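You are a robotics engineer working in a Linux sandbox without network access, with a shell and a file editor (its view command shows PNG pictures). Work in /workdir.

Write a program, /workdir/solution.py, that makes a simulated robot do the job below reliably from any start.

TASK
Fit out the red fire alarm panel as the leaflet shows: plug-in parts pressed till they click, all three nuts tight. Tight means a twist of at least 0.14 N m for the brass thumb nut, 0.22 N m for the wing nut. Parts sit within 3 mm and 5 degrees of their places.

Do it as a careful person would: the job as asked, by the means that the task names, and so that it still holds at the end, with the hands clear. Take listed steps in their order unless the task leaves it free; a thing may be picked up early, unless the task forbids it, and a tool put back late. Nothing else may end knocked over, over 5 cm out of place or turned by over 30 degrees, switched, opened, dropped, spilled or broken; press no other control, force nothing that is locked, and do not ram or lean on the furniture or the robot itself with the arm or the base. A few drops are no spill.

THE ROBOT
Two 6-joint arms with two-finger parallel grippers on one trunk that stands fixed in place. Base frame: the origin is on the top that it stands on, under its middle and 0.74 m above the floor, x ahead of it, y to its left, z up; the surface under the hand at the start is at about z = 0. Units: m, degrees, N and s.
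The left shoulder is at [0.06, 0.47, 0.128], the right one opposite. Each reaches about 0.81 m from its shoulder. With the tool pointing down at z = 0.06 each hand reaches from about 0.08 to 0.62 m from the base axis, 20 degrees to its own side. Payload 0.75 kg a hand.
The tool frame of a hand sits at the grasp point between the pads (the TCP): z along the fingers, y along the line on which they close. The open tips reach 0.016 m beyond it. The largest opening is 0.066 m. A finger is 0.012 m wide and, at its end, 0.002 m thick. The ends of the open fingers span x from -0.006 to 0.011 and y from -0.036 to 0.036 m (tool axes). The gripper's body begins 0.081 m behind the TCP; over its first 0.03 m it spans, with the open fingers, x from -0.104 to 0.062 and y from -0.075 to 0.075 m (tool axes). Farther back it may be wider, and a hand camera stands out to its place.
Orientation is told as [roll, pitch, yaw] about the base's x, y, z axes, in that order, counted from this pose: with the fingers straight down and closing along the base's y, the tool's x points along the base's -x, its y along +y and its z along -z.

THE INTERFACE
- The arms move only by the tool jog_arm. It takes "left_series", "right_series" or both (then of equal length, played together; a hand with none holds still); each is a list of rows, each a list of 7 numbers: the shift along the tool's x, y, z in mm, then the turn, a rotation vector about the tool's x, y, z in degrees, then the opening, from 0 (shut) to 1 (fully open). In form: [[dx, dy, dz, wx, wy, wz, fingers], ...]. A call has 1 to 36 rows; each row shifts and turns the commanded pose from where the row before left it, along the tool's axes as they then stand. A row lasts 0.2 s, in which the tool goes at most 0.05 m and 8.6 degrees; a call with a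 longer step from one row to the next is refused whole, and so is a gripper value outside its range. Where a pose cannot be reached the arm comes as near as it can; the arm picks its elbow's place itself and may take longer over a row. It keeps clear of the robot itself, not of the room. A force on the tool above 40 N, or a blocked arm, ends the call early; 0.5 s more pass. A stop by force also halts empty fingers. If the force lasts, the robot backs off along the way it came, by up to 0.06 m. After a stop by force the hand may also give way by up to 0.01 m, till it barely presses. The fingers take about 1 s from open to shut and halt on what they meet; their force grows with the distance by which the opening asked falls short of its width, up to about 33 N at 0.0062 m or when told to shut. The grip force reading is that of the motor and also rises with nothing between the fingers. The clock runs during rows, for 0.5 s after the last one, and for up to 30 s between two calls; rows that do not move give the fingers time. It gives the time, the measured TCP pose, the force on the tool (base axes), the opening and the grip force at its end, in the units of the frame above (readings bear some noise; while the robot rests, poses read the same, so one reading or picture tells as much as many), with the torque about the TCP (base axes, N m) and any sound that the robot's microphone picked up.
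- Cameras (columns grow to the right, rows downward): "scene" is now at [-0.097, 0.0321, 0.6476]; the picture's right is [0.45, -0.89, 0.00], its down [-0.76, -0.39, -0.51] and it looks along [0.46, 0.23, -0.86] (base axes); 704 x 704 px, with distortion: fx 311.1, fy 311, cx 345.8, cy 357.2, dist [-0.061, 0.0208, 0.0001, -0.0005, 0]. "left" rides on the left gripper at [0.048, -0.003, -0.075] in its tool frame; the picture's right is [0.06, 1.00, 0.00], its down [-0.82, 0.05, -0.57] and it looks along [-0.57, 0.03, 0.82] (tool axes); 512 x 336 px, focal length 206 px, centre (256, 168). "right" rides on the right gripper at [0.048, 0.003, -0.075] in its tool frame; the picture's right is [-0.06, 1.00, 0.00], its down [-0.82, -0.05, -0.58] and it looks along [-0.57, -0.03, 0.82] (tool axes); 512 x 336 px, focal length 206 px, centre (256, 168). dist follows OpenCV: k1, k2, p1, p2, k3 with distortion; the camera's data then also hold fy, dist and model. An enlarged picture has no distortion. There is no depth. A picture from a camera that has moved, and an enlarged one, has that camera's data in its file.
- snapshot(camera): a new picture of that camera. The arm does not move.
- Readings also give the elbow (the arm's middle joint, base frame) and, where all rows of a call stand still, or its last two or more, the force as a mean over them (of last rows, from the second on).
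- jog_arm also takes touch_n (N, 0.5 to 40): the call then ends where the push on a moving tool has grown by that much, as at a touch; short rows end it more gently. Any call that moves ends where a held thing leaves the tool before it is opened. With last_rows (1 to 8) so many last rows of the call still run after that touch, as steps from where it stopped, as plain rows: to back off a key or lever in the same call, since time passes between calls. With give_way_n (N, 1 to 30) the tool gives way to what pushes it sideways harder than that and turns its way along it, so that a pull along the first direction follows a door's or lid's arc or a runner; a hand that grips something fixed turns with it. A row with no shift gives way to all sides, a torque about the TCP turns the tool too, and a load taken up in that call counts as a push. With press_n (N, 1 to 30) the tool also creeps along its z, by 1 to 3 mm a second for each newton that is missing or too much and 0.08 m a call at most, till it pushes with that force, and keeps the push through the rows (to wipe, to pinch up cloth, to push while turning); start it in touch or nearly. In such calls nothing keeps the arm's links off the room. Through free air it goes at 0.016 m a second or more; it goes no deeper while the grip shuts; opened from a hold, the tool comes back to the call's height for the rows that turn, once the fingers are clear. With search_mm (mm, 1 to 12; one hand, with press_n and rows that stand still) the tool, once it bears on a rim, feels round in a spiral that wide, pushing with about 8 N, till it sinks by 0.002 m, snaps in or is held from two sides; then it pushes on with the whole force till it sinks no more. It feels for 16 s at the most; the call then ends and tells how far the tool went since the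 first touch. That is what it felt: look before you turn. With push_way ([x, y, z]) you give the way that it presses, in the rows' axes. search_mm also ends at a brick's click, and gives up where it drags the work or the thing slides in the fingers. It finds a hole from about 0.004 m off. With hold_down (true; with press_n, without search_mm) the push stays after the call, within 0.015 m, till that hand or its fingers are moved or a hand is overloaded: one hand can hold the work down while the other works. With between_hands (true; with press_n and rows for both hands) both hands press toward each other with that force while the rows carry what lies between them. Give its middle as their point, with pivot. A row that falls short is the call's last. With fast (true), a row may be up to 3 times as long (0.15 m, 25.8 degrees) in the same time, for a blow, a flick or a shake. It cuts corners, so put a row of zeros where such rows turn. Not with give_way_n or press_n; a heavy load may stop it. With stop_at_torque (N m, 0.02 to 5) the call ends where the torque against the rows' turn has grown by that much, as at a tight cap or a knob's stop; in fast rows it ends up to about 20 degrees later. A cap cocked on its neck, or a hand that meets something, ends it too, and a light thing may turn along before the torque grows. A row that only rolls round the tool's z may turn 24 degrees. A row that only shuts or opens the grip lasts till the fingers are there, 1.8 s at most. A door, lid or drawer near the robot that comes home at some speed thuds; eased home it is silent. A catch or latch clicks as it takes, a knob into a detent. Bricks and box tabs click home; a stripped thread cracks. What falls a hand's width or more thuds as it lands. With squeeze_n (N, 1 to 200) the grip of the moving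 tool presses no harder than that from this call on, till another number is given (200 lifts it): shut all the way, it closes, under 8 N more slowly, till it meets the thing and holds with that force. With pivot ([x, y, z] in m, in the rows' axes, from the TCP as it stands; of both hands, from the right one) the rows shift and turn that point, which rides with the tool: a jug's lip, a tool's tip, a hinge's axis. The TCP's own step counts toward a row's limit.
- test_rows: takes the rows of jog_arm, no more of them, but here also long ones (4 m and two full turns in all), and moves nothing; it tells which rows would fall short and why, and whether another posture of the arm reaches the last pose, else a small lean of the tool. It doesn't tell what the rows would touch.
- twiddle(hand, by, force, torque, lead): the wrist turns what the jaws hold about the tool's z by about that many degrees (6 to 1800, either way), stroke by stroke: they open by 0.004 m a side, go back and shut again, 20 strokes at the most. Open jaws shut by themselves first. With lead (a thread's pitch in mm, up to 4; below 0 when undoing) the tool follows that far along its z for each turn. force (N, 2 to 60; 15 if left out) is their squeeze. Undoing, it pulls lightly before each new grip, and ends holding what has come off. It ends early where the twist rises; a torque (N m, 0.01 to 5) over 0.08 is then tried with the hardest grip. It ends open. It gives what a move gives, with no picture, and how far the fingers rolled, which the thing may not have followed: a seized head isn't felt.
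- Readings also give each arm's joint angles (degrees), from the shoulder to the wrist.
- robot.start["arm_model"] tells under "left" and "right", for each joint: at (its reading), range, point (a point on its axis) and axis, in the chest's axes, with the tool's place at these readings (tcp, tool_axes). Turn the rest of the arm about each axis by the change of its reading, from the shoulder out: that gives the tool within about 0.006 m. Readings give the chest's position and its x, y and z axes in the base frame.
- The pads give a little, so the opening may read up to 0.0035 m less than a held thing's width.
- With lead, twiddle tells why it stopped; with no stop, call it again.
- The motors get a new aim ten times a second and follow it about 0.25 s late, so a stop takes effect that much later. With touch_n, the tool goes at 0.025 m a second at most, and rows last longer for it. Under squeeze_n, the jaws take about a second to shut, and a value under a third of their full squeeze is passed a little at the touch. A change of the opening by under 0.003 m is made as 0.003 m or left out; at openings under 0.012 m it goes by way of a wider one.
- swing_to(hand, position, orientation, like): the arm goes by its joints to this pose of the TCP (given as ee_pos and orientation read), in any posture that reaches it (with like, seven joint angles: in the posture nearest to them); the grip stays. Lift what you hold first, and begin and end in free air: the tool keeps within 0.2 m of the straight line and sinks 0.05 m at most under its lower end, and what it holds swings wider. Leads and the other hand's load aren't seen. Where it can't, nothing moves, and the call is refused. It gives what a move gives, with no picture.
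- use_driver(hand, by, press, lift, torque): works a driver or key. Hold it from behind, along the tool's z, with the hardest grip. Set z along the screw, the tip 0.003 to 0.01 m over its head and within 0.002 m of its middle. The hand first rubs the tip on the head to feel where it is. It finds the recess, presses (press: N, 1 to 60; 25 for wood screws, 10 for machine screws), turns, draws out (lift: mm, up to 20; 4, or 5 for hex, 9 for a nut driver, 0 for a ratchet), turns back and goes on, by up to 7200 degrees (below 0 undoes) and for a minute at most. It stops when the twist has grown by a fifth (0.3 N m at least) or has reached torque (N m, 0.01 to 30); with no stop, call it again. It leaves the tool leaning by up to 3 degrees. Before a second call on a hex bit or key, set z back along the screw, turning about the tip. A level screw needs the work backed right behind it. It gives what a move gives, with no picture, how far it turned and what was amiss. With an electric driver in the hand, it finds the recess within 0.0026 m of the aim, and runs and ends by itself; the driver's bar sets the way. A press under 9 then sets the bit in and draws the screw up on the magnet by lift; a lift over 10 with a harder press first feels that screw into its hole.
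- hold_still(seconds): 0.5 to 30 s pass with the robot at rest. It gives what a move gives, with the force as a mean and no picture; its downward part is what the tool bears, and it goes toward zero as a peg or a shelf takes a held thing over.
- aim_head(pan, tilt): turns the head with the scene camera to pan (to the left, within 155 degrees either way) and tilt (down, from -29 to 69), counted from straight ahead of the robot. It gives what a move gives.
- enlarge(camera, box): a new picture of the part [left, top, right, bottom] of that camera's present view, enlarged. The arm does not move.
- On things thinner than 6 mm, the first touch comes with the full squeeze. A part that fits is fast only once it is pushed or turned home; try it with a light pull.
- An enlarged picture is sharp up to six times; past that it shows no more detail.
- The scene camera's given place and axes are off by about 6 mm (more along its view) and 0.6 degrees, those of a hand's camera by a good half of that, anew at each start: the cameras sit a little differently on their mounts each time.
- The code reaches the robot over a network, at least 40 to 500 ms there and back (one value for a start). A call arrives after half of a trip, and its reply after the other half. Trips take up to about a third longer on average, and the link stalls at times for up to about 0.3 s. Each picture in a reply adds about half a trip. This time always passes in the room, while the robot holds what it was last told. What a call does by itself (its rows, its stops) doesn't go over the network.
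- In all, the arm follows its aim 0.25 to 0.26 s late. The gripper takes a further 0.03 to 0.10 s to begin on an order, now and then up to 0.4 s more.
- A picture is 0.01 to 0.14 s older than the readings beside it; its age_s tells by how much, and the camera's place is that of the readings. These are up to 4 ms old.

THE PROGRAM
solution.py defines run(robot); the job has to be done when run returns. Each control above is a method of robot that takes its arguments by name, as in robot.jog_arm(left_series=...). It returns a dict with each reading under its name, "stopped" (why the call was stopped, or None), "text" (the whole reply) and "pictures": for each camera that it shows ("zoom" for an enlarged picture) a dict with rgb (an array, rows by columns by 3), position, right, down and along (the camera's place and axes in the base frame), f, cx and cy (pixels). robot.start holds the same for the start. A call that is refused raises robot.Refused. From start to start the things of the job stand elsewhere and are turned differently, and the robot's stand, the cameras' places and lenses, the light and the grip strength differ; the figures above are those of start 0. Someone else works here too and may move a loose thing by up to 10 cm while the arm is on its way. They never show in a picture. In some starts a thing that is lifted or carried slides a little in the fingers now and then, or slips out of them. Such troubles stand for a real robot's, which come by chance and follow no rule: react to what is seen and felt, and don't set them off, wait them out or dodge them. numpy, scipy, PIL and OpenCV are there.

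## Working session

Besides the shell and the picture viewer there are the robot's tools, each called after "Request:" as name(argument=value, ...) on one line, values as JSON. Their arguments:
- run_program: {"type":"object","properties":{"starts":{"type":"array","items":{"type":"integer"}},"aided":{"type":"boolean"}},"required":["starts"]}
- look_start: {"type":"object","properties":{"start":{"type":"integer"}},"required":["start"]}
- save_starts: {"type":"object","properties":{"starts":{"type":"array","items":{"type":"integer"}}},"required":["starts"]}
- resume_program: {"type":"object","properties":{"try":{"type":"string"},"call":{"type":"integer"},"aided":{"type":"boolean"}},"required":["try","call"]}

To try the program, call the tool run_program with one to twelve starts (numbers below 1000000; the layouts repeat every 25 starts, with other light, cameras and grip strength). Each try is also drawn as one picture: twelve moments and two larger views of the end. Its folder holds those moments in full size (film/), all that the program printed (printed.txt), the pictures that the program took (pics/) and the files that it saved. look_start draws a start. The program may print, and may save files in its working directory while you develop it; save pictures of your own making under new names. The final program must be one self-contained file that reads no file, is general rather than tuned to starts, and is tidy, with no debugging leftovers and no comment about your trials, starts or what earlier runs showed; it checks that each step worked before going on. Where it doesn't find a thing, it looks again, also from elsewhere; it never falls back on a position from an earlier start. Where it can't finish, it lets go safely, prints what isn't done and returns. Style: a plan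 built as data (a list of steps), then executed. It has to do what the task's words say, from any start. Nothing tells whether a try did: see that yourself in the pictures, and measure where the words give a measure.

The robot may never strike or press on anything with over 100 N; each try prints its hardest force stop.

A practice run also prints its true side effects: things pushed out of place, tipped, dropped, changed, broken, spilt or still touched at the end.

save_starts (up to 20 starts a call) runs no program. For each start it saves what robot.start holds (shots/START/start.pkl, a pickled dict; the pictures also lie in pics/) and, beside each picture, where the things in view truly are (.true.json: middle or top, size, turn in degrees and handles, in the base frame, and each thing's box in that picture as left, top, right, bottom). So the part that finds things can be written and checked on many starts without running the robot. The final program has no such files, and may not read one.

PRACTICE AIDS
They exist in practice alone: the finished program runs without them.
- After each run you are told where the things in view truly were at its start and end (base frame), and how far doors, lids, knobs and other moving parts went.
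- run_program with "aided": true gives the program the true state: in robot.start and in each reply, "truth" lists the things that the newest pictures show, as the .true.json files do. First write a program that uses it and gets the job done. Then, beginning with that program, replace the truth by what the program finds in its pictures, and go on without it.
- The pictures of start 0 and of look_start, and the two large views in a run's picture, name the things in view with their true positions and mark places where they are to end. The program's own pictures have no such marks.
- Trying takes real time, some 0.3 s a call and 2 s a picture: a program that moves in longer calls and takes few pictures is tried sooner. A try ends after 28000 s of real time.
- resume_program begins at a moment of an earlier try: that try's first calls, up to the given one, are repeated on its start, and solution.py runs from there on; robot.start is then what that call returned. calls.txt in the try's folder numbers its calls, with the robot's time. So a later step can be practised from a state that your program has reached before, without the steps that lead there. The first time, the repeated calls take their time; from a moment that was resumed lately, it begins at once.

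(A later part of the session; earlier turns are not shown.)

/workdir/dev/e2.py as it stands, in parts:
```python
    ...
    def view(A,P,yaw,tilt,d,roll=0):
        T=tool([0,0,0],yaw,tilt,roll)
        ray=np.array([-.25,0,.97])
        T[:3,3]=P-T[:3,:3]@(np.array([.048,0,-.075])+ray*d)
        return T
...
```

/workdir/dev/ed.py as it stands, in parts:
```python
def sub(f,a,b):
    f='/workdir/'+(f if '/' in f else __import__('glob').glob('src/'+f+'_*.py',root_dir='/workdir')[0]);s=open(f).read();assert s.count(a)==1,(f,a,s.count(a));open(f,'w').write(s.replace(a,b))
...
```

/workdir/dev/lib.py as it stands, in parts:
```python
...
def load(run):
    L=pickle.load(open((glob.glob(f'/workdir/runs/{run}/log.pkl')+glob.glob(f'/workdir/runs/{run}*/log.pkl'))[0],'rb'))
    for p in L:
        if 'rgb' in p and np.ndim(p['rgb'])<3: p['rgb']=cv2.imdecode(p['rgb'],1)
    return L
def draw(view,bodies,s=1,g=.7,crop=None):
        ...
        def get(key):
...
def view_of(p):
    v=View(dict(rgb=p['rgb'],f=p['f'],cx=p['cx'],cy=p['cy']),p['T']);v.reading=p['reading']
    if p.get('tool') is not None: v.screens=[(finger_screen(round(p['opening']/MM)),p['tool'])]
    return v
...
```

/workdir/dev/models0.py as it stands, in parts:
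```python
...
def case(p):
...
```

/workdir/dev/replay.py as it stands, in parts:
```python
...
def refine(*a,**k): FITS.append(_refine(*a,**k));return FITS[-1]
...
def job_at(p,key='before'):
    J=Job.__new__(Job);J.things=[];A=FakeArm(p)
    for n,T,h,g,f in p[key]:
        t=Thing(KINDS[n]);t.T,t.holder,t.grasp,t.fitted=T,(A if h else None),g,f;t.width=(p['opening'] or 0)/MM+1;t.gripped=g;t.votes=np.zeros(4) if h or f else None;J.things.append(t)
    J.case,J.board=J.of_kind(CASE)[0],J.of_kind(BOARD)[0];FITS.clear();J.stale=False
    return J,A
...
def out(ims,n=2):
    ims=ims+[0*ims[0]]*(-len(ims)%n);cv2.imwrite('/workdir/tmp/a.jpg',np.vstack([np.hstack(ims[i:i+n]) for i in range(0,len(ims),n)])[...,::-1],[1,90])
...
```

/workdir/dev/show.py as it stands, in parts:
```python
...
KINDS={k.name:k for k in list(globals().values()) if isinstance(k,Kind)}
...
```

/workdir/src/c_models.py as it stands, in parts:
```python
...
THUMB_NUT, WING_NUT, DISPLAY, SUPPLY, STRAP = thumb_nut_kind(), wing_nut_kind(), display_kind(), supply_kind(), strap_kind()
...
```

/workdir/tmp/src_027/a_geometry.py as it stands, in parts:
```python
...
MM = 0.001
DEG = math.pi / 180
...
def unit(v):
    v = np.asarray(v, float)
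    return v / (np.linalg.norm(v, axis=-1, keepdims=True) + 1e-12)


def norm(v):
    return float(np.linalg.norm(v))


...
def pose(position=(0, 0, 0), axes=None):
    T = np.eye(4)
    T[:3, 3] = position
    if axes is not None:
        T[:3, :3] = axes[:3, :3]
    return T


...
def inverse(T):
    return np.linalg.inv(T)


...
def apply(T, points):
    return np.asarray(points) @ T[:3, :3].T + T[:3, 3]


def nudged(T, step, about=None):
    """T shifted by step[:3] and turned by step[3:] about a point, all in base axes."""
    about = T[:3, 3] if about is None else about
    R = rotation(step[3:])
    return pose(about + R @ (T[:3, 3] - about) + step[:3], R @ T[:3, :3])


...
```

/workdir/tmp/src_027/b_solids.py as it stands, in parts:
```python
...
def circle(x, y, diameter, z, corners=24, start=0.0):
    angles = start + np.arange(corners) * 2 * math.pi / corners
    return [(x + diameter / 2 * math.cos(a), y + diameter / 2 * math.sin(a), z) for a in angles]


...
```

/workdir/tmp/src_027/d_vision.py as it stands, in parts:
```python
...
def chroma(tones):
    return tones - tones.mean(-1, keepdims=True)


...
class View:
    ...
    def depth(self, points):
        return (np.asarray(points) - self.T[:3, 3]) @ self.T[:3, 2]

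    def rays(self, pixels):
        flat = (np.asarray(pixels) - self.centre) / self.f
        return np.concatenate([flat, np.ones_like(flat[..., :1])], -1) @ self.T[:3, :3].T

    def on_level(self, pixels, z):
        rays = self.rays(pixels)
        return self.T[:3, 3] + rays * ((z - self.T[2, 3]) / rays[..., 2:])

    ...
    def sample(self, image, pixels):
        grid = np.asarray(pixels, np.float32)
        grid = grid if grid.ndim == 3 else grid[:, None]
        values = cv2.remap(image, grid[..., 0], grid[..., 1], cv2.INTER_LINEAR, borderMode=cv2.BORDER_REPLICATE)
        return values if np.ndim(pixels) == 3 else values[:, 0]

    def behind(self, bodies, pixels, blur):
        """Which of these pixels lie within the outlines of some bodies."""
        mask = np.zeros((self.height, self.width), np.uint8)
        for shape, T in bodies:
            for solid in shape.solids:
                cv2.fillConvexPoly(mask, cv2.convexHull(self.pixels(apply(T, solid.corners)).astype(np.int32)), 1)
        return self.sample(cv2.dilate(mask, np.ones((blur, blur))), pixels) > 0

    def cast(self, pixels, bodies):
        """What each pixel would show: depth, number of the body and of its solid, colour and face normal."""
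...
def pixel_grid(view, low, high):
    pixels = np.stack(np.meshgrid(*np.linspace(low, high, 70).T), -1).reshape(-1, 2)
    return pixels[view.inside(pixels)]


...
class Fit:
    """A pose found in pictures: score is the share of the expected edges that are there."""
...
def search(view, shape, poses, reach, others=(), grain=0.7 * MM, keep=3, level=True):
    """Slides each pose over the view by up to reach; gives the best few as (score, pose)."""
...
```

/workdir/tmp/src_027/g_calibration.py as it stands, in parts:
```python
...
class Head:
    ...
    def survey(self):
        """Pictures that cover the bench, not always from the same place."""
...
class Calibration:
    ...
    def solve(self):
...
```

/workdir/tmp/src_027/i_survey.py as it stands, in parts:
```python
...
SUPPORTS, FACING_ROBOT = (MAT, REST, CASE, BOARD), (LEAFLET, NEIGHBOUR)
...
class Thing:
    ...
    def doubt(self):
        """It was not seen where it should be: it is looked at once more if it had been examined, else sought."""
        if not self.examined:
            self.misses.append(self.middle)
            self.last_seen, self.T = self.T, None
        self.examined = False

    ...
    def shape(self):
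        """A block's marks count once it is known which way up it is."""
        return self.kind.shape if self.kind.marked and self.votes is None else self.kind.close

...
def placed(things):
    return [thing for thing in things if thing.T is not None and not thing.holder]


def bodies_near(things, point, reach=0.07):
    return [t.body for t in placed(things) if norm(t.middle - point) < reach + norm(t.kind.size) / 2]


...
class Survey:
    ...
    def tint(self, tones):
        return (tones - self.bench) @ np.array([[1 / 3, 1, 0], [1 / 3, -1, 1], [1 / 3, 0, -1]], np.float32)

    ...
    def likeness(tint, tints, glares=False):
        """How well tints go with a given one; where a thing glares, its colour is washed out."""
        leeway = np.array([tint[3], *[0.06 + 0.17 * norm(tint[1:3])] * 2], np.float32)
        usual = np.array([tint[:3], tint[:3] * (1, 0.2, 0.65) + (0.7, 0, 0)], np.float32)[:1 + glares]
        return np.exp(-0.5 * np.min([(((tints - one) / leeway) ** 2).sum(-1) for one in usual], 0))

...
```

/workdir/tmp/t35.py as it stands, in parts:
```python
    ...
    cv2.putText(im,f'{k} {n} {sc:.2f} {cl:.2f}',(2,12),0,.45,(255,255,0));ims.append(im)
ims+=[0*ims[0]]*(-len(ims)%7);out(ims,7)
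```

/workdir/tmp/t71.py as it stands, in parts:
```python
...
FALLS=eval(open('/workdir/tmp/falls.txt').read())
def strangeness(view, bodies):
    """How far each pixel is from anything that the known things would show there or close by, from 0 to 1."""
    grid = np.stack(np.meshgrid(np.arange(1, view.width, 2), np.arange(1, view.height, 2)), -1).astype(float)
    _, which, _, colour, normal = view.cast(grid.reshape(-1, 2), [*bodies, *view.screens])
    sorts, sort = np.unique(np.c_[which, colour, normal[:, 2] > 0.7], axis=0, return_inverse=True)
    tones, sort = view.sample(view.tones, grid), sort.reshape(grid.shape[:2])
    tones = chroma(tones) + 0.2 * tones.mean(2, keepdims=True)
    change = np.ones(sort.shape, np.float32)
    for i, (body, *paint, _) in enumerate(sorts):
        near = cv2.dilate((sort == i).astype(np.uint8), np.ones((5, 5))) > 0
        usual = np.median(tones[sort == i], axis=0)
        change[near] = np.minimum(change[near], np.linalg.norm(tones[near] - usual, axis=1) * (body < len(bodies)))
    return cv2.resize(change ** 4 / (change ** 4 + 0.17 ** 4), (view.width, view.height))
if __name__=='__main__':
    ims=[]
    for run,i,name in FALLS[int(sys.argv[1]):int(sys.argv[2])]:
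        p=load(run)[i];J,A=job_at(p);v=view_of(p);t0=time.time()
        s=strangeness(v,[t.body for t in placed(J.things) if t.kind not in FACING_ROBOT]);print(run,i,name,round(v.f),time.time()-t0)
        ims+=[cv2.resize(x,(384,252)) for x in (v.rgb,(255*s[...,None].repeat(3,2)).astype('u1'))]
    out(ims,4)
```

```bash
cd /workdir; cat dev/trace.py | head -70; cat dev/e14.py dev/x19.py; grep -n "def levelled" -A8 src/*.py; grep -n "^import\|^from" src/*.py; grep -n "def frame" -A10 src/b_solids.py
```

```text
import pickle,time,traceback,resource
np.set_printoptions(precision=1,suppress=True,linewidth=220)
U=np.r_[[1000]*3,[1/DEG]*3];LOG=[];TR=open('trace.txt','w');CALLS=[0];JOB=[None]
def tr(*a): print(*a,file=TR,flush=True)
def save(): pickle.dump(LOG,open('log.pkl','wb'));pickle.dump(JL,open('joints.pkl','wb'))
def state(): return [(t.kind.name,t.T,t.holder.side if t.holder else None,t.grasp,t.fitted) for t in JOB[0].things] if JOB[0] else []
def wrap(owner,name,after=None,before=None):
    f=getattr(owner,name)
    def g(*a,**k):
        b=before(*a,**k) if before else None
        r=f(*a,**k)
        if after: after(r,b,*a,**k)
        return r
    setattr(owner,name,g)
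def keep(view,b,arm,*a,**k):
    side=getattr(arm,'side','scene');view.no=len(LOG)
    LOG.append(dict(rgb=cv2.imencode('.jpg',view.rgb,[1,95])[1],f=view.f,cx=view.centre[0]+.5,cy=view.centre[1]+.5,T=view.T,reading=view.reading,side=side,
        tool=arm.tool if side!='scene' else None,opening=getattr(arm,'opening',None),before=state()))
wrap(Arm,'look',keep);wrap(Head,'look',keep)
def note(tag):
    LOG[-1]['tag']=tag;LOG[-1]['after']=state();return f'#{len(LOG)-1}'
def t_follow(r,b,A,path,push=None,**k):
    e=difference(A.tool,tool_pose(A.shoulder,path[-1]))*U
    tr(f"   {A.reply['clock']:.0f}s {A.side[0]} n={len(path)} d={difference(A.tool,b)[:3]*1000} err={e} F={A.force}",f'push={-push[-1][2]:.0f}' if push is not None else '',A.reply['stopped'] or '',[v for k,v in A.reply.items() if 'sound' in k or 'hear' in k] or '') if not k.get('quiet') and not (push is not None and len(path)==2 and abs(path[1][5]-path[0][5])>DEG) else 0
wrap(Arm,'follow',t_follow,lambda A,*a,**k:A.tool)
wrap(Arm,'grip',lambda r,b,A,j,**k:tr(f'   grip {j*1000:.0f} -> {A.opening*1000:.1f} {A.reply[A.side+"_gripper_force"]} moved {difference(A.tool,b)*U}',A.reply['stopped'] or ''),lambda A,*a,**k:A.tool)
FITS=[];_refine=refine
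def refine(*a,**k): FITS.append(_refine(*a,**k));return FITS[-1]
def mid(t,T): return T@pose(t.kind.middle)
wrap(Job,'sight',lambda r,b,J,A,t,*a,**k:tr('  sight',note('sight '+t.kind.name),[round(f.score,2) for f in FITS],difference(mid(t,t.T),mid(t,b))*U,'at',t.middle*1000,'low',round(apply(t.T,t.kind.corners)[:,2].min()*1000,1)),lambda J,A,t,*a,**k:(FITS.clear(),t.T)[1])
wrap(Job,'sight_held',lambda r,b,J,A,t,v:tr('  held',note('held '+t.kind.name),[round(f.score,2) for f in FITS],difference(t.grasp,b)*U,f'o={A.opening*1000:.1f}'),lambda J,A,t,v:(FITS.clear(),t.grasp)[1])
wrap(Job,'sight_panel',lambda r,b,J,v,s:(tr('  panel',note('panel'),[(round(f.score,2),f.count) for f in FITS],difference(J.seat(s),b)*U),FITS.clear()),lambda J,v,s:(FITS.clear(),J.seat(s))[1])
wrap(Job,'examine',lambda r,b,J,A,t,n:note('examined'))
wrap(Job,'sight_stud',lambda r,b,J,A,t,s,a:tr('  stud',note('stud'),[(round(f.score,2),f.count) for f in FITS],difference(J.seat(s),b)*U,'off',(A.tool-a)[:3,3]@A.tool[:3,:3]*1000),lambda J,A,t,s,a:(FITS.clear(),J.seat(s))[1])
wrap(Job,'tell_way_up',lambda r,b,J,t,*a:t.votes is not None and tr('   marks',None if b is None else (b*100).round(),(t.votes*100).round(),'' if r is FLIPS[0] else 'FLIP'),lambda J,t,*a:t.votes)
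def t_route(r,b,J,step): tr(f' route {r.thing.kind.name} {r.arm.side[0]} {"station" if r.station is not None else "seat"} {"askew"*int(r.askew)} cost {r.cost:.1f} w={r.width} cpu {time.process_time():.0f}')
wrap(Job,'route',t_route)
for n in('pick','set_down','insert','examine','park','survey','tighten','recover','push_home','seek','note_fall','find_panel'):
    if hasattr(Job,n): wrap(Job,n,None,lambda J,*a,n=n,**k:tr(' *',n) if n!='park' else None)
wrap(Job,'survey',lambda r,b,J,*a,**k:tr(' survey',note('survey'),'missing',[t.kind.name for t in J.things if t.T is None][:6]))
wrap(Job,'__init__',lambda r,b,J,robot:JOB.__setitem__(0,J))
wrap(Calibration,'sight_case',lambda r,b,C,e,*a:tr('  cal',getattr(e,'side','head'),round(r.score,2),r.count))
wrap(Calibration,'sight_fingers',lambda r,b,C,A,*a:tr('  fingers',round(r.score,2),A.errors/np.r_[[MM]*3,[DEG]*8,[MM]*3,[DEG]*3]))
JL=[]
def t_send(r,b,A,rows,**k):
    if not r: tr('   !!',A.reply['stopped'],[(x,v) for x,v in A.reply.items() if 'reach' in x],A.tool[:3,3]*1000,A.joints/DEG)
wrap(Arm,'send',t_send)
wrap(Arm,'follow',lambda r,b,A,path,push=None,**k:JL.append((A.side,A.reply['clock'],b[0],b[1],A.reading,joint_angles(A.given_shoulder,A.aim),path[-1]-A.zeros,A.bias.copy(),A.aim_known and r,push is not None,k,A.reply[A.side+'_joint angles'],getattr(JOB[0].held_by(A),'kind',CASE).name,A.force)),lambda A,*a,**k:(A.reading,joint_angles(A.given_shoulder,A.aim)))
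wrap(Arm,'roll',lambda r,b,A,a,*x,**k:tr(f'   roll {a/DEG:.1f} q6={A.joints[5]/DEG:.1f} tw={A.twist:.2f} lag={(joint_angles(A.given_shoulder,A.aim)[5]-A.reading[5])/DEG:.1f} o={A.opening*1000:.1f} d={difference(A.tool,b)[:3]*1000}',[(k,v) for k,v in A.reply.items() if 'hear' in k] or ''),lambda A,*a,**k:A.tool)
wrap(Job,'sight_seated',lambda r,b,J,A,t,s,**k:tr('  seated',note('seated'),[round(f.score,2) for f in FITS],(t.T-J.seat(s))[:3,3]*1000,round(difference(t.T,b)[5]/DEG,1),'lean',[round(lean(f.T)/DEG,1) for f in FITS]),lambda J,A,t,s,**k:(FITS.clear(),t.T)[1])
wrap(Arm,'feel_round',lambda r,b,A:tr('   felt',difference(A.tool,b)*U,FELT[0],A.clicked),lambda A:A.tool)
FELT=[0];HEARD=set()
def t_listen(r,b,A,reply):
    h=[(k,v) for k,v in reply.items() if 'hear' in k]
    if h: tr('   HEARD',h,reply.get('clock'))
wrap(Arm,'listen',t_listen)
wrap(Arm,'send',lambda r,b,A,rows,**k:'search_mm' in k and FELT.__setitem__(0,(A.reply['stopped'],A.force,[(x,v) for x,v in A.reply.items() if not x.startswith(('left','right','chest','head','text','pict','stopped'))])))
wrap(Arm,'swing',lambda r,b,A,q:tr(f"   {A.reply['clock']:.0f}s swing moved {difference(A.tool,b[0])[:3]*1000} bias was {b[1]/DEG}",'' if A.aim_known else 'AIM UNKNOWN'),lambda A,q:(A.tool,A.bias))
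def t_trouble(self,*a): Exception.__init__(self,*a);tr('TROUBLE',*a,f'#{len(LOG)-1}',[round(f.score,2) for f in FITS[-4:]])
Trouble.__init__=t_trouble
wrap(Job,'enter',lambda r,b,J,t,s,u:tr('  entered h',round(J.height(t,s)*1000,1),'tilt',round(float(tilts(t.holder.tool))/DEG)))
wrap(Job,'let_go',None,lambda J,A,t,T:tr('  let go',difference(A.tool@t.grasp,T)*U))
def finish(): save();print(f'cpu {time.process_time():.0f} s, {resource.getrusage(0).ru_maxrss//1024} MB')
import sys
wrap(Job,'recover',None,lambda J:None if isinstance(sys.exc_info()[1],Trouble) else tr('TROUBLE unexpected',traceback.format_exc()))
import os
def run(robot):
    J=Job(robot);k=int(os.getcwd().split('start')[-1].split('_')[0]);t0=time.time()
    try:
        if 'tweak' in globals(): tweak(J,k)
        J.persist(J.prepare)
        for i in STEPS.get(k,range(20)):
            step=PLAN[i];tr('STEP',i,step.kind.name,f"{J.arms[0].robot.start['clock'] and ''}{max(a.reply['clock'] for a in J.arms):.0f}s");save()
            if not J.persist(functools.partial(J.advance,step)):
                print('FAILED',i);tr('FAILED',i);J.persist(J.withdraw)
                for t in J.of_kind(step.kind):
                    if t.fitted: t.secured=True
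                if i==0: break
        J.persist(J.withdraw)
    except Exception: tr(traceback.format_exc());print(traceback.format_exc()[-300:])
    finish()
STEPS={}

MOST_MISHAPS=8
src/a_geometry.py:98:def levelled(T):
src/a_geometry.py-99-    """A pose turned the least that makes one of its axes upright."""
src/a_geometry.py-100-    axis = T[:3, np.abs(T[2, :3]).argmax()]
src/a_geometry.py-101-    tip = np.cross(axis * np.sign(axis[2]), UP)
src/a_geometry.py-102-    return nudged(T, np.r_[0, 0, 0, unit(tip) * math.asin(min(norm(tip), 1))])
src/a_geometry.py-103-
src/a_geometry.py-104-
src/a_geometry.py-105-def lever(arm):
src/a_geometry.py-106-    """Turns a step about one point into the step that it gives to another, so far away."""
src/a_geometry.py:1:import collections
src/a_geometry.py:2:import contextlib
src/a_geometry.py:3:import functools
src/a_geometry.py:4:import itertools
src/a_geometry.py:5:import math
src/a_geometry.py:6:import re
src/a_geometry.py:8:import cv2
src/a_geometry.py:9:import numpy as np
src/a_geometry.py:10:from scipy.spatial.transform import Rotation
```

```bash
cd /workdir; rm -rf tmp/src_028; cp -r src tmp/src_028; cat > tmp/ed31.py <<'EOF'
exec(open('/workdir/dev/ed.py').read())
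sub('a','import contextlib\n','import contextlib\nimport copy\n')
s=open('/workdir/src/i_survey.py').read().rstrip('\n')+'''


def strangeness(view, bodies):
    """How far each pixel is from anything that some bodies would show there or close by, from 0 to 1."""
    grid = np.stack(np.meshgrid(np.arange(1, view.width, 2), np.arange(1, view.height, 2)), -1).astype(float)
    _, which, _, colour, normal = view.cast(grid.reshape(-1, 2), [*bodies, *view.screens])
    sorts, sort = np.unique(np.c_[which, colour, normal[:, 2] > 0.7], axis=0, return_inverse=True)
    tones, sort = view.sample(view.tones, grid), sort.reshape(grid.shape[:2])
    tones, change = chroma(tones) + 0.2 * tones.mean(2, keepdims=True), np.ones(sort.shape, np.float32)
    for i, body in enumerate(sorts[:, 0]):
        near, usual = cv2.dilate((sort == i).astype(np.uint8), np.ones((5, 5))) > 0, np.median(tones[sort == i], axis=0)
        change[near] = np.minimum(change[near], np.linalg.norm(tones[near] - usual, axis=1) * (body < len(bodies)))
    return cv2.resize(change ** 4 / (change ** 4 + 0.17 ** 4), (view.width, view.height))


class Patch:
    """A patch of a view that has the colour of a fallen part and that no known thing accounts for."""

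    def __init__(self, kind, view, cue, pixel, size, bodies):
        self.kind, self.view, self.bare = kind, view, copy.copy(view)
        self.bare.rgb = view.rgb * cue[..., None] + (1 - cue[..., None]) * (200, 0, 200)
        self.pixels = pixel_grid(view, pixel - 1.4 * size, pixel + 1.4 * size)
        self.weights = view.sample(cue, self.pixels) + 1e-6
        levels = np.maximum(view.T[2, 3] + view.rays(self.pixels)[:, 2] * view.cast(self.pixels, bodies)[0], 0)
        self.spot = view.on_level(pixel, np.average(levels, weights=self.weights) + kind.size.min() / 2 + 5 * MM)

    @classmethod
    def find(cls, survey, kind, view, near, within):
        """The two plainest patches of a view, about so near to a point, each with how plain it is."""
        bodies = [t.body for t in placed(survey.things) if t.kind not in FACING_ROBOT]
        cue = strangeness(view, bodies) * np.sqrt(survey.likeness(kind.tint * (1, 1, 1, 2.5), survey.tint(view.tones), kind is THUMB_NUT))
        scale, pixels = view.f / view.depth(near), np.moveaxis(np.indices(cue.shape)[::-1], 0, -1)
        size, distances = scale * norm(kind.size) / 2, np.linalg.norm(pixels - view.pixels(near), axis=2) / scale
        plainness = cv2.GaussianBlur(cue, (0, 0), size / 2.5, borderType=cv2.BORDER_CONSTANT) / (1 + (distances / within) ** 2)
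        for _ in range(2):
            pixel = pixels[np.unravel_index(plainness.argmax(), cue.shape)]
            yield plainness.max(), cls(kind, view, cue, pixel, size, bodies)
            cv2.circle(plainness, pixel.tolist(), int(1.3 * size), 0, -1)

    def overlap(self, T):
        inside = self.view.behind([(self.kind.shape, T)], self.pixels, 1)
        return self.weights @ inside / (inside.sum() + self.weights @ ~inside)


def crossing(views, points):
    """Where the rays from some views through a point each come nearest to one another."""
    across = [np.eye(3) - 0.999 * np.outer(*[unit(point - view.T[:3, 3])] * 2) for view, point in zip(views, points)]
    return np.linalg.solve(sum(across), sum(A @ point for A, point in zip(across, points)))


def fit_fallen(kind, patches, others):
    """The best fit of a part, lying anyhow, to its patches in views from two sides."""
    radius, rng, views = norm(kind.size) / 2, np.random.default_rng(0), [patch.view for patch in patches]

    def overlap(T):
        return math.prod(patch.overlap(T) for patch in patches) ** (1 / len(patches))

    def slide(patch, poses, reach, keep):
        return search(patch.bare, kind.shape, poses, reach * radius, (), radius / 20, keep, level=False)

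    middle = crossing(views, [patch.spot for patch in patches])
    poses = [pose(middle, R) @ pose(-kind.middle) for R in Rotation.random(1500 // min(kind.turns, 3), rng).as_matrix()]
    poses = [T for _, T in slide(patches[0], poses, 0.5, 100)]
    for reach, keep, spread in ((0.5, 16, 10 * DEG), (0.25, 8, 5 * DEG), (0.15, 6, 0)):
        found = []
        for T, *slides in zip(poses, *([(slide(patch, [T], reach, 1) or [(0, T)])[0] for T in poses] for patch in patches)):
            T = pose(crossing(views, [apply(slid, kind.middle) for _, slid in slides]), T) @ pose(-kind.middle)
            found.append((sum(score for score, _ in slides) * overlap(T), T))
        found = [T for _, T in sorted(found, key=lambda f: -f[0])[:keep]]
        poses = [nudged(T, np.r_[0, 0, 0, rng.normal(0, spread, 3)], apply(T, kind.middle)) for T in found for _ in range(12)]
    fits = [refine(views, kind.shape, T, doubt(0.01, 0.15), others, (7, 4, 2.2, 1.3)) for T in found]
    return max((Fit(fit.T, fit.score * overlap(fit.T) ** 0.5) for fit in fits), key=lambda f: f.score, default=Fit(None))


'''
open('/workdir/src/i_survey.py','w').write(s)
EOF
python3 tmp/ed31.py; grep -n "^def pose" -A10 src/a_geometry.py; grep -n "^def nudged" -A8 src/a_geometry.py; head -20 dev/show.py
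cat > tmp/t74.py <<'EOF'
exec(open('/workdir/dev/replay.py').read())
FALLS=eval(open('/workdir/tmp/falls.txt').read())
for run,i,name in FALLS:
    L=load(run);v=view_of(L[i])
    print(run,i,name,[(j,L[j]['side'][0],round(L[j]['f']),L[j].get('tag',''),round(1000*norm(L[j]['T'][:3,3]-v.T[:3,3]))) for j in range(i+3,min(i+7,len(L)))])
EOF
python3 tmp/t74.py
```

```text
42:def pose(position=(0, 0, 0), axes=None):
43-    T = np.eye(4)
44-    T[:3, 3] = position
45-    if axes is not None:
46-        T[:3, :3] = axes[:3, :3]
47-    return T
48-
49-
50-def shift(x=0.0, y=0.0, z=0.0):
51-    return pose((x, y, z))
52-
73:def nudged(T, step, about=None):
74-    """T shifted by step[:3] and turned by step[3:] about a point, all in base axes."""
75-    about = T[:3, 3] if about is None else about
76-    R = rotation(step[3:])
77-    return pose(about + R @ (T[:3, 3] - about) + step[:3], R @ T[:3, :3])
78-
79-
80-def difference(A, B):
81-    """The step that takes pose B to pose A."""
"""show.py RUN idx [idx..] [RUN idx..]; idx suffix: b=before state, n=no overlay; -> tmp/a.jpg"""
exec(open('/workdir/dev/lib.py').read())
KINDS={k.name:k for k in list(globals().values()) if isinstance(k,Kind)}
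def bodies(p,key):
    out=[]
    for n,T,h,g,f in p.get(key,p['before']):
        if h==p['side'] and h: out.append((KINDS[n].shape,p['tool']@g))
        elif T is not None and not h and n not in('leaflet',): out.append((KINDS[n].shape,T))
    return out
def picture(p,mode=''):
    v=view_of(p);B=[] if 'n' in mode else [b for b in bodies(p,'before' if 'b' in mode else 'after') if v.inside(v.pixels(apply(b[1],b[0].points))).any()]
    im=draw(v,B,1);return cv2.resize(im,(512,336)) if im.shape[0]!=336 and 's' not in mode else im
if __name__=='__main__':
    ims=[]
    for a in sys.argv[1:]:
        if 'start' in a: L=load(a);continue
        i=int(a.rstrip('bns'));im=picture(L[i],a);cv2.putText(im,a+' '+L[i].get('tag',''),(4,14),0,.5,(255,255,0));ims.append(im)
    n=2 if len(ims)<5 else 3;ims+=[0*ims[0]]*(-len(ims)%n)
    cv2.imwrite('/workdir/tmp/a.jpg',np.vstack([np.hstack(ims[i:i+n]) for i in range(0,len(ims),n)])[...,::-1],[1,90])
030_start200 54 battery [(57, 's', 1456, '', 552), (58, 's', 1638, '', 552), (59, 's', 1238, '', 552), (60, 's', 1411, '', 552)]
030_start200 237 strap [(240, 'l', 206, '', 103), (241, 'l', 352, 'examined', 104), (242, 'l', 267, 'sight strap', 97), (243, 'l', 229, 'sight strap', 118)]
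030_start200 267 wing nut [(270, 's', 1427, '', 566), (271, 's', 1650, '', 566), (272, 's', 1238, '', 566), (273, 's', 1450, '', 566)]
030_start201 58 thumb nut [(61, 's', 1431, '', 596), (62, 's', 1615, '', 596), (63, 's', 1221, '', 596), (64, 's', 1395, '', 596)]
030_start202 87 strap [(90, 's', 1337, '', 496), (91, 's', 1596, '', 496), (92, 's', 1192, '', 496), (93, 's', 1442, '', 496)]
030_start203 54 thumb nut [(57, 'r', 206, '', 592), (58, 'r', 662, '', 592), (59, 's', 1431, '', 542), (60, 's', 1615, '', 542)]
030_start203 98 power supply [(101, 'r', 206, '', 255), (102, 'r', 421, '', 255), (103, 's', 1352, '', 559), (104, 's', 1611, '', 559)]
030_start204 54 battery [(57, 'l', 206, '', 270), (58, 'l', 380, 'examined', 270), (59, 'l', 302, 'sight battery', 346), (60, 'l', 276, 'sight battery', 350)]
030_start204 256 wing nut [(259, 's', 1387, '', 543), (260, 's', 1609, '', 543), (261, 's', 1211, '', 543), (262, 's', 1424, '', 543)]
030_start205 54 thumb nut [(57, 'l', 206, '', 67), (58, 'l', 916, 'examined', 67), (59, 'l', 658, 'sight thumb nut', 132), (60, 'l', 590, 'sight thumb nut', 143)]
030_start205 80 thumb nut [(83, 'r', 206, '', 102), (84, 'r', 672, 'examined', 102), (85, 's', 1437, '', 583), (86, 's', 1627, '', 583)]
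030_start205 152 power supply [(155, 'r', 206, '', 223), (156, 'r', 413, '', 223), (157, 's', 1357, '', 536), (158, 's', 1621, '', 536)]
030_start206 87 strap [(90, 'l', 206, '', 194), (91, 'l', 347, 'examined', 194), (92, 'l', 206, 'sight strap', 183), (93, 'l', 206, 'sight strap', 201)]
030_start207 81 thumb nut [(84, 's', 1426, '', 528), (85, 's', 1652, '', 528), (86, 's', 1245, '', 528), (87, 's', 1460, '', 528)]
030_start207 150 power supply [(153, 'l', 206, '', 149), (154, 'l', 413, 'examined', 149), (155, 'l', 346, 'sight power supply', 107), (156, 'l', 324, 'sight power supply', 118)]
030_start208 54 battery [(57, 'l', 206, '', 503), (58, 'l', 375, 'examined', 503), (59, 'l', 337, 'sight battery', 595), (60, 'l', 318, 'sight battery', 597)]
030_start209 63 thumb nut [(66, 'l', 206, '', 126), (67, 'l', 664, 'examined', 126), (68, 'l', 761, 'sight thumb nut', 115), (69, 'l', 766, 'sight thumb nut', 116)]
030_start210 89 wing nut [(92, 'r', 206, '', 93), (93, 'r', 594, 'examined', 92), (94, 'r', 597, 'sight wing nut', 122), (95, 'r', 510, 'sight wing nut', 138)]
030_start211 66 thumb nut [(69, 'r', 206, '', 136), (70, 'r', 692, 'examined', 136), (71, 's', 1442, '', 626), (72, 's', 1624, '', 626)]
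```

```bash
cd /workdir; cat dev/lib.py | head -30; cat > tmp/t75.py <<'EOF'
exec(open('/workdir/dev/replay.py').read())
FALLS=eval(open('/workdir/tmp/falls.txt').read())
PAIR={237:241,54:{'030_start204':58,'030_start205':58},80:84,87:{'030_start206':91},150:154,63:67,89:93,66:70}
ims=[]
for run,i,name in FALLS[int(sys.argv[1]):int(sys.argv[2])]:
    L=load(run);p=L[i];J,A=job_at(p);v=view_of(p);t0=time.time();K=KINDS[name]
    V=[view_of(q) for q in L[i:i+3]];S=Survey(V,J.things);near=v.on_level(v.centre*0+(v.width/2,v.height/2),0)
    P=sorted([f for w in V for f in Patch.find(S,K,w,near,0.1)],key=lambda f:-f[0])
    j=PAIR.get(i);j=j.get(run) if isinstance(j,dict) else j
    a=next(q for s,q in P);spot=a.spot
    patches=[a]+([next(Patch.find(S,K,view_of(L[j]),spot,0.03))[1]] if j else [])
    f=fit_fallen(K,patches,bodies_near(J.things,spot))
    print(run,i,name,[(round(s,2),round(1000*norm(q.spot-spot))) for s,q in P],len(patches),round(f.score,2),apply(inverse(J.case.T)@f.T,K.middle)*1000,'low',round(apply(f.T,K.corners)[:,2].min()*1000),round(time.time()-t0,1))
    for q in patches:
        im=draw(q.view,[(K.shape,f.T)],1);c=q.view.pixels(apply(f.T,K.middle));r=int(norm(K.size)*.65*q.view.f/q.view.depth(spot))
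        ims.append(cv2.resize(cv2.getRectSubPix(im,(2*r,2*r),tuple(c)),(240,240)))
out(ims,7)
EOF
sed -i 's#tmp/a.jpg#tmp/a.jpg#' tmp/t75.py; (python3 tmp/t75.py 0 10; cp tmp/a.jpg tmp/a1.jpg) > tmp/o1.txt 2>&1 & (sleep 3; sed 's#^out(ims,7)#time.sleep(8);out(ims,7)#' tmp/t75.py > tmp/t75b.py; sed -i 's#^time.sleep(8);out(ims,7)#ims+=[0*ims[0]]*(-len(ims)%7);cv2.imwrite("/workdir/tmp/a2.jpg",np.vstack([np.hstack(ims[i:i+7]) for i in range(0,len(ims),7)])[...,::-1])#' tmp/t75b.py; python3 tmp/t75b.py 10 19) > tmp/o2.txt 2>&1; wait; cat tmp/o1.txt tmp/o2.txt; python3 -c "
import cv2,numpy as np
cv2.imwrite('tmp/a.jpg',np.vstack([cv2.imread('tmp/a1.jpg'),cv2.imread('tmp/a2.jpg')]))"
```

```text
import sys,glob,pickle,time,os
os.environ.setdefault('OMP_NUM_THREADS','1')
for _f in sorted(glob.glob(os.environ.get('SRC','/workdir/src')+'/*.py')): exec(compile(open(_f).read(),_f,'exec'))
sys.path.insert(0,'/workdir/dev')
from mont import mont
np.set_printoptions(precision=3,suppress=True,linewidth=200)
def load(run):
    L=pickle.load(open((glob.glob(f'/workdir/runs/{run}/log.pkl')+glob.glob(f'/workdir/runs/{run}*/log.pkl'))[0],'rb'))
    for p in L:
        if 'rgb' in p and np.ndim(p['rgb'])<3: p['rgb']=cv2.imdecode(p['rgb'],1)
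    return L
def draw(view,bodies,s=1,g=.7,crop=None):
    im=(255*(view.rgb/255.)**g).astype('u1');im=cv2.resize(im,None,fx=s,fy=s,interpolation=cv2.INTER_CUBIC);allp=[]
    for i,(shape,T) in enumerate(bodies):
        o=Outline(view,shape,T,[b for j,b in enumerate(bodies) if j!=i],most=3000)
        if not len(o.points): continue
        o.measure(3);a=o.agreement(np.zeros(len(o.points)));allp.append(o.pixels)
        for p,k in zip((o.pixels+.5)*s-.5,a): cv2.circle(im,(int(round(p[0]*16)),int(round(p[1]*16))),12,(0,255,0) if k>.35 else (255,0,255),-1,cv2.LINE_AA,4)
    if crop and allp:
        c=(allp[0].min(0)+allp[0].max(0))/2*s;im=cv2.getRectSubPix(im,(crop,crop) if np.isscalar(crop) else crop,(float(round(c[0]))+.5,float(round(c[1]))+.5))
    return im
def bundle(build,params,groups,free=None,spreads=(3,2,1.5,1,1,.8),spacing=2.,hold=2.,stiff=None):
    """groups: list of [views,T]; refines params (mm) and each T."""
    free=list(free or params);p0=dict(params)
    for spread in spreads:
        cache={}
        def get(key):
            if key not in cache:
                bd=(lambda p:build(p,key)) if key is not None else build
                shape=Shape(bd(params),spacing);D=[]
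030_start200 54 battery [(np.float64(0.37), 0), (np.float64(0.33), 20), (np.float64(0.3), 43), (np.float64(0.18), 73), (np.float64(0.02), 94), (np.float64(0.01), 116)] 1 0.44 [ 95.504 -33.808  65.007] low 31 4.9
030_start200 237 strap [(np.float64(0.33), 0), (np.float64(0.28), 22), (np.float64(0.18), 36), (np.float64(0.06), 76), (np.float64(0.02), 118), (np.float64(0.0), 103)] 2 0.54 [105.86   46.016  34.443] low 27 8.4
030_start200 267 wing nut [(np.float64(0.35), 0), (np.float64(0.18), 3), (np.float64(0.16), 55), (np.float64(0.15), 32), (np.float64(0.14), 56), (np.float64(0.05), 103)] 1 0.1 [154.496  34.37    6.466] low -10 3.3
030_start201 58 thumb nut [(np.float64(0.49), 0), (np.float64(0.31), 4), (np.float64(0.22), 36), (np.float64(0.21), 35), (np.float64(0.18), 51), (np.float64(0.11), 51)] 1 0.44 [-38.141 100.869  22.771] low 12 2.4
030_start202 87 strap [(np.float64(0.14), 0), (np.float64(0.14), 0), (np.float64(0.01), 128), (np.float64(0.0), 81), (np.float64(0.0), 73), (np.float64(0.0), 119)] 1 0.64 [ 162.103 -125.877  -18.188] low -40 6.4
030_start203 54 thumb nut [(np.float64(0.57), 0), (np.float64(0.37), 4), (np.float64(0.18), 8), (np.float64(0.1), 18), (np.float64(0.06), 93), (np.float64(0.05), 22)] 1 0.53 [-114.057  -98.091   17.169] low 8 2.4
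030_start203 98 power supply [(np.float64(0.5), 0), (np.float64(0.27), 14), (np.float64(0.21), 14), (np.float64(0.1), 62), (np.float64(0.08), 41), (np.float64(0.07), 63)] 1 0.67 [-105.374  -43.562   39.266] low 15 4.8
Traceback (most recent call last):
  File "/workdir/tmp/t75.py", line 13, in <module>
    print(run,i,name,[(round(s,2),round(1000*norm(q.spot-spot))) for s,q in P],len(patches),round(f.score,2),apply(inverse(J.case.T)@f.T,K.middle)*1000,'low',round(apply(f.T,K.corners)[:,2].min()*1000),round(time.time()-t0,1))
                                                                                                                   ~~~~~~~~~~~~~~~~~^~~~
ValueError: matmul: Input operand 1 does not have enough dimensions (has 0, gufunc core with signature (n?,k),(k,m?)->(n?,m?) requires 1)
030_start205 80 thumb nut [(np.float64(0.67), 0), (np.float64(0.39), 7), (np.float64(0.35), 6), (np.float64(0.08), 19), (np.float64(0.07), 20), (np.float64(0.04), 68)] 2 0.5 [94.781 -2.282  9.09 ] low 2 3.6
030_start205 152 power supply [(np.float64(0.36), 0), (np.float64(0.27), 10), (np.float64(0.18), 52), (np.float64(0.15), 64), (np.float64(0.02), 79), (np.float64(0.02), 126)] 1 0.49 [ 66.152 -11.83   38.985] low 5 4.9
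030_start206 87 strap [(np.float64(0.23), 0), (np.float64(0.21), 13), (np.float64(0.16), 57), (np.float64(0.08), 90), (np.float64(0.01), 107), (np.float64(0.0), 143)] 2 0.46 [-17.848  11.631  24.526] low 11 7.2
030_start207 81 thumb nut [(np.float64(0.62), 0), (np.float64(0.36), 6), (np.float64(0.27), 6), (np.float64(0.07), 16), (np.float64(0.06), 61), (np.float64(0.03), 19)] 1 0.57 [113.277 -65.641  47.681] low 39 2.2
030_start207 150 power supply [(np.float64(0.46), 0), (np.float64(0.45), 2), (np.float64(0.25), 44), (np.float64(0.23), 46), (np.float64(0.02), 88), (np.float64(0.01), 53)] 2 0.33 [ 21.614 -56.347  35.268] low 15 6.8
030_start208 54 battery [(np.float64(0.3), 0), (np.float64(0.28), 5), (np.float64(0.14), 54), (np.float64(0.14), 59), (np.float64(0.02), 103), (np.float64(0.01), 158)] 1 0.39 [  5.437 -54.007  20.551] low 1 3.3
030_start209 63 thumb nut [(np.float64(0.66), 0), (np.float64(0.37), 6), (np.float64(0.33), 6), (np.float64(0.11), 18), (np.float64(0.08), 25), (np.float64(0.05), 45)] 2 0.37 [-89.618 -25.193  13.646] low 6 3.3
030_start210 89 wing nut [(np.float64(0.29), 0), (np.float64(0.27), 1), (np.float64(0.13), 23), (np.float64(0.13), 23), (np.float64(0.04), 98), (np.float64(0.04), 105)] 2 0.38 [ 75.808 -34.391  14.569] low 7 4.6
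030_start211 66 thumb nut [(np.float64(0.48), 0), (np.float64(0.47), 1), (np.float64(0.15), 76), (np.float64(0.13), 74), (np.float64(0.06), 149), (np.float64(0.05), 54)] 2 0.49 [114.179  50.03   14.621] low 5 3.4Traceback (most recent call last):
  File "<string>", line 3, in <module>
    cv2.imwrite('tmp/a.jpg',np.vstack([cv2.imread('tmp/a1.jpg'),cv2.imread('tmp/a2.jpg')]))
                            ~~~~~~~~~^^^^^^^^^^^^^^^^^^^^^^^^^^^^^^^^^^^^^^^^^^^^^^^^^^^^^
    return _nx.concatenate(arrs, 0, dtype=dtype, casting=casting)
           ~~~~~~~~~~~~~~~^^^^^^^^^^^^^^^^^^^^^^^^^^^^^^^^^^^^^^^
ValueError: all the input array dimensions except for the concatenation axis must match exactly, but along dimension 1, the array at index 0 has size 1024 and the array at index 1 has size 1680
```

View /workdir/tmp/a.jpg

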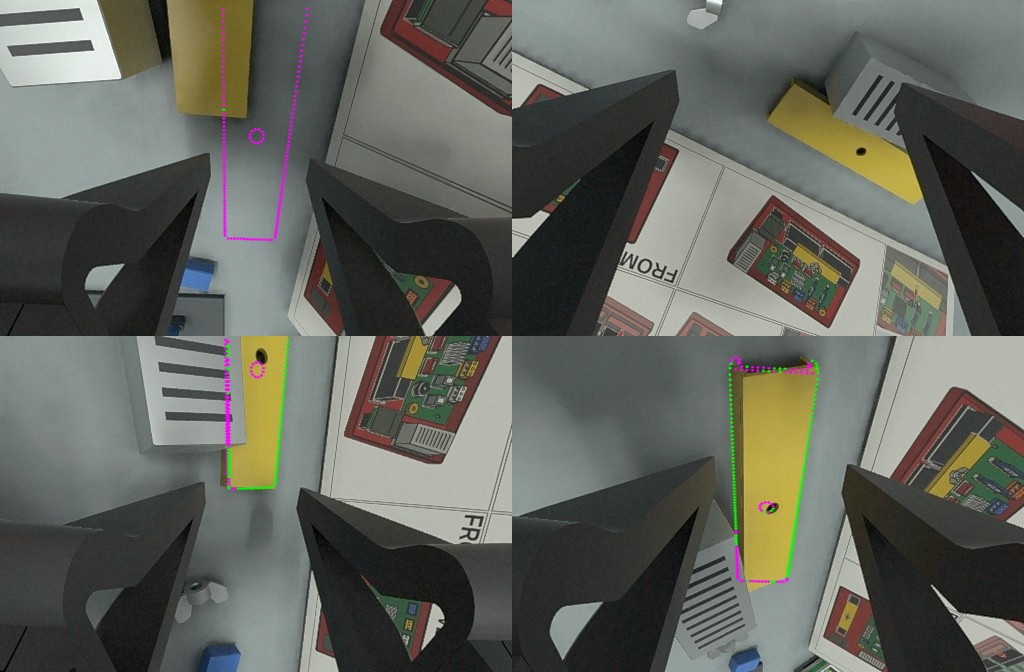

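```bash
cd /workdir; sed -i "s/'030_start204':58,//; s/\[(round(s,2),round(1000\*norm(q.spot-spot))) for s,q in P\],//" tmp/t75.py; python3 tmp/t75.py 0 19
```

```text
030_start200 54 battery 1 0.44 [ 95.504 -33.808  65.007] low 31 3.2
030_start200 237 strap 2 0.54 [105.86   46.016  34.443] low 27 6.9
030_start200 267 wing nut 1 0.1 [154.496  34.37    6.466] low -10 3.2
030_start201 58 thumb nut 1 0.44 [-38.141 100.869  22.771] low 12 2.2
030_start202 87 strap 1 0.64 [ 162.103 -125.877  -18.188] low -40 4.8
030_start203 54 thumb nut 1 0.53 [-114.057  -98.091   17.169] low 8 2.2
030_start203 98 power supply 1 0.67 [-105.374  -43.562   39.266] low 15 4.6
030_start204 54 battery 1 0.26 [-47.008 183.278  34.284] low -9 3.0
030_start204 256 wing nut 1 0.27 [-34.248  15.258  17.009] low 1 3.3
030_start205 54 thumb nut 2 0.26 [-14.682 -28.072  14.846] low 6 3.2
030_start205 80 thumb nut 2 0.5 [94.781 -2.282  9.09 ] low 2 3.1
030_start205 152 power supply 1 0.49 [ 66.152 -11.83   38.985] low 5 5.0
030_start206 87 strap 2 0.46 [-17.848  11.631  24.526] low 11 7.3
030_start207 81 thumb nut 1 0.57 [113.277 -65.641  47.681] low 39 2.4
030_start207 150 power supply 2 0.33 [ 21.614 -56.347  35.268] low 15 6.9
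030_start208 54 battery 1 0.39 [  5.437 -54.007  20.551] low 1 3.5
030_start209 63 thumb nut 2 0.37 [-89.618 -25.193  13.646] low 6 3.2
030_start210 89 wing nut 2 0.38 [ 75.808 -34.391  14.569] low 7 5.7
030_start211 66 thumb nut 2 0.49 [114.179  50.03   14.621] low 5 3.2
```

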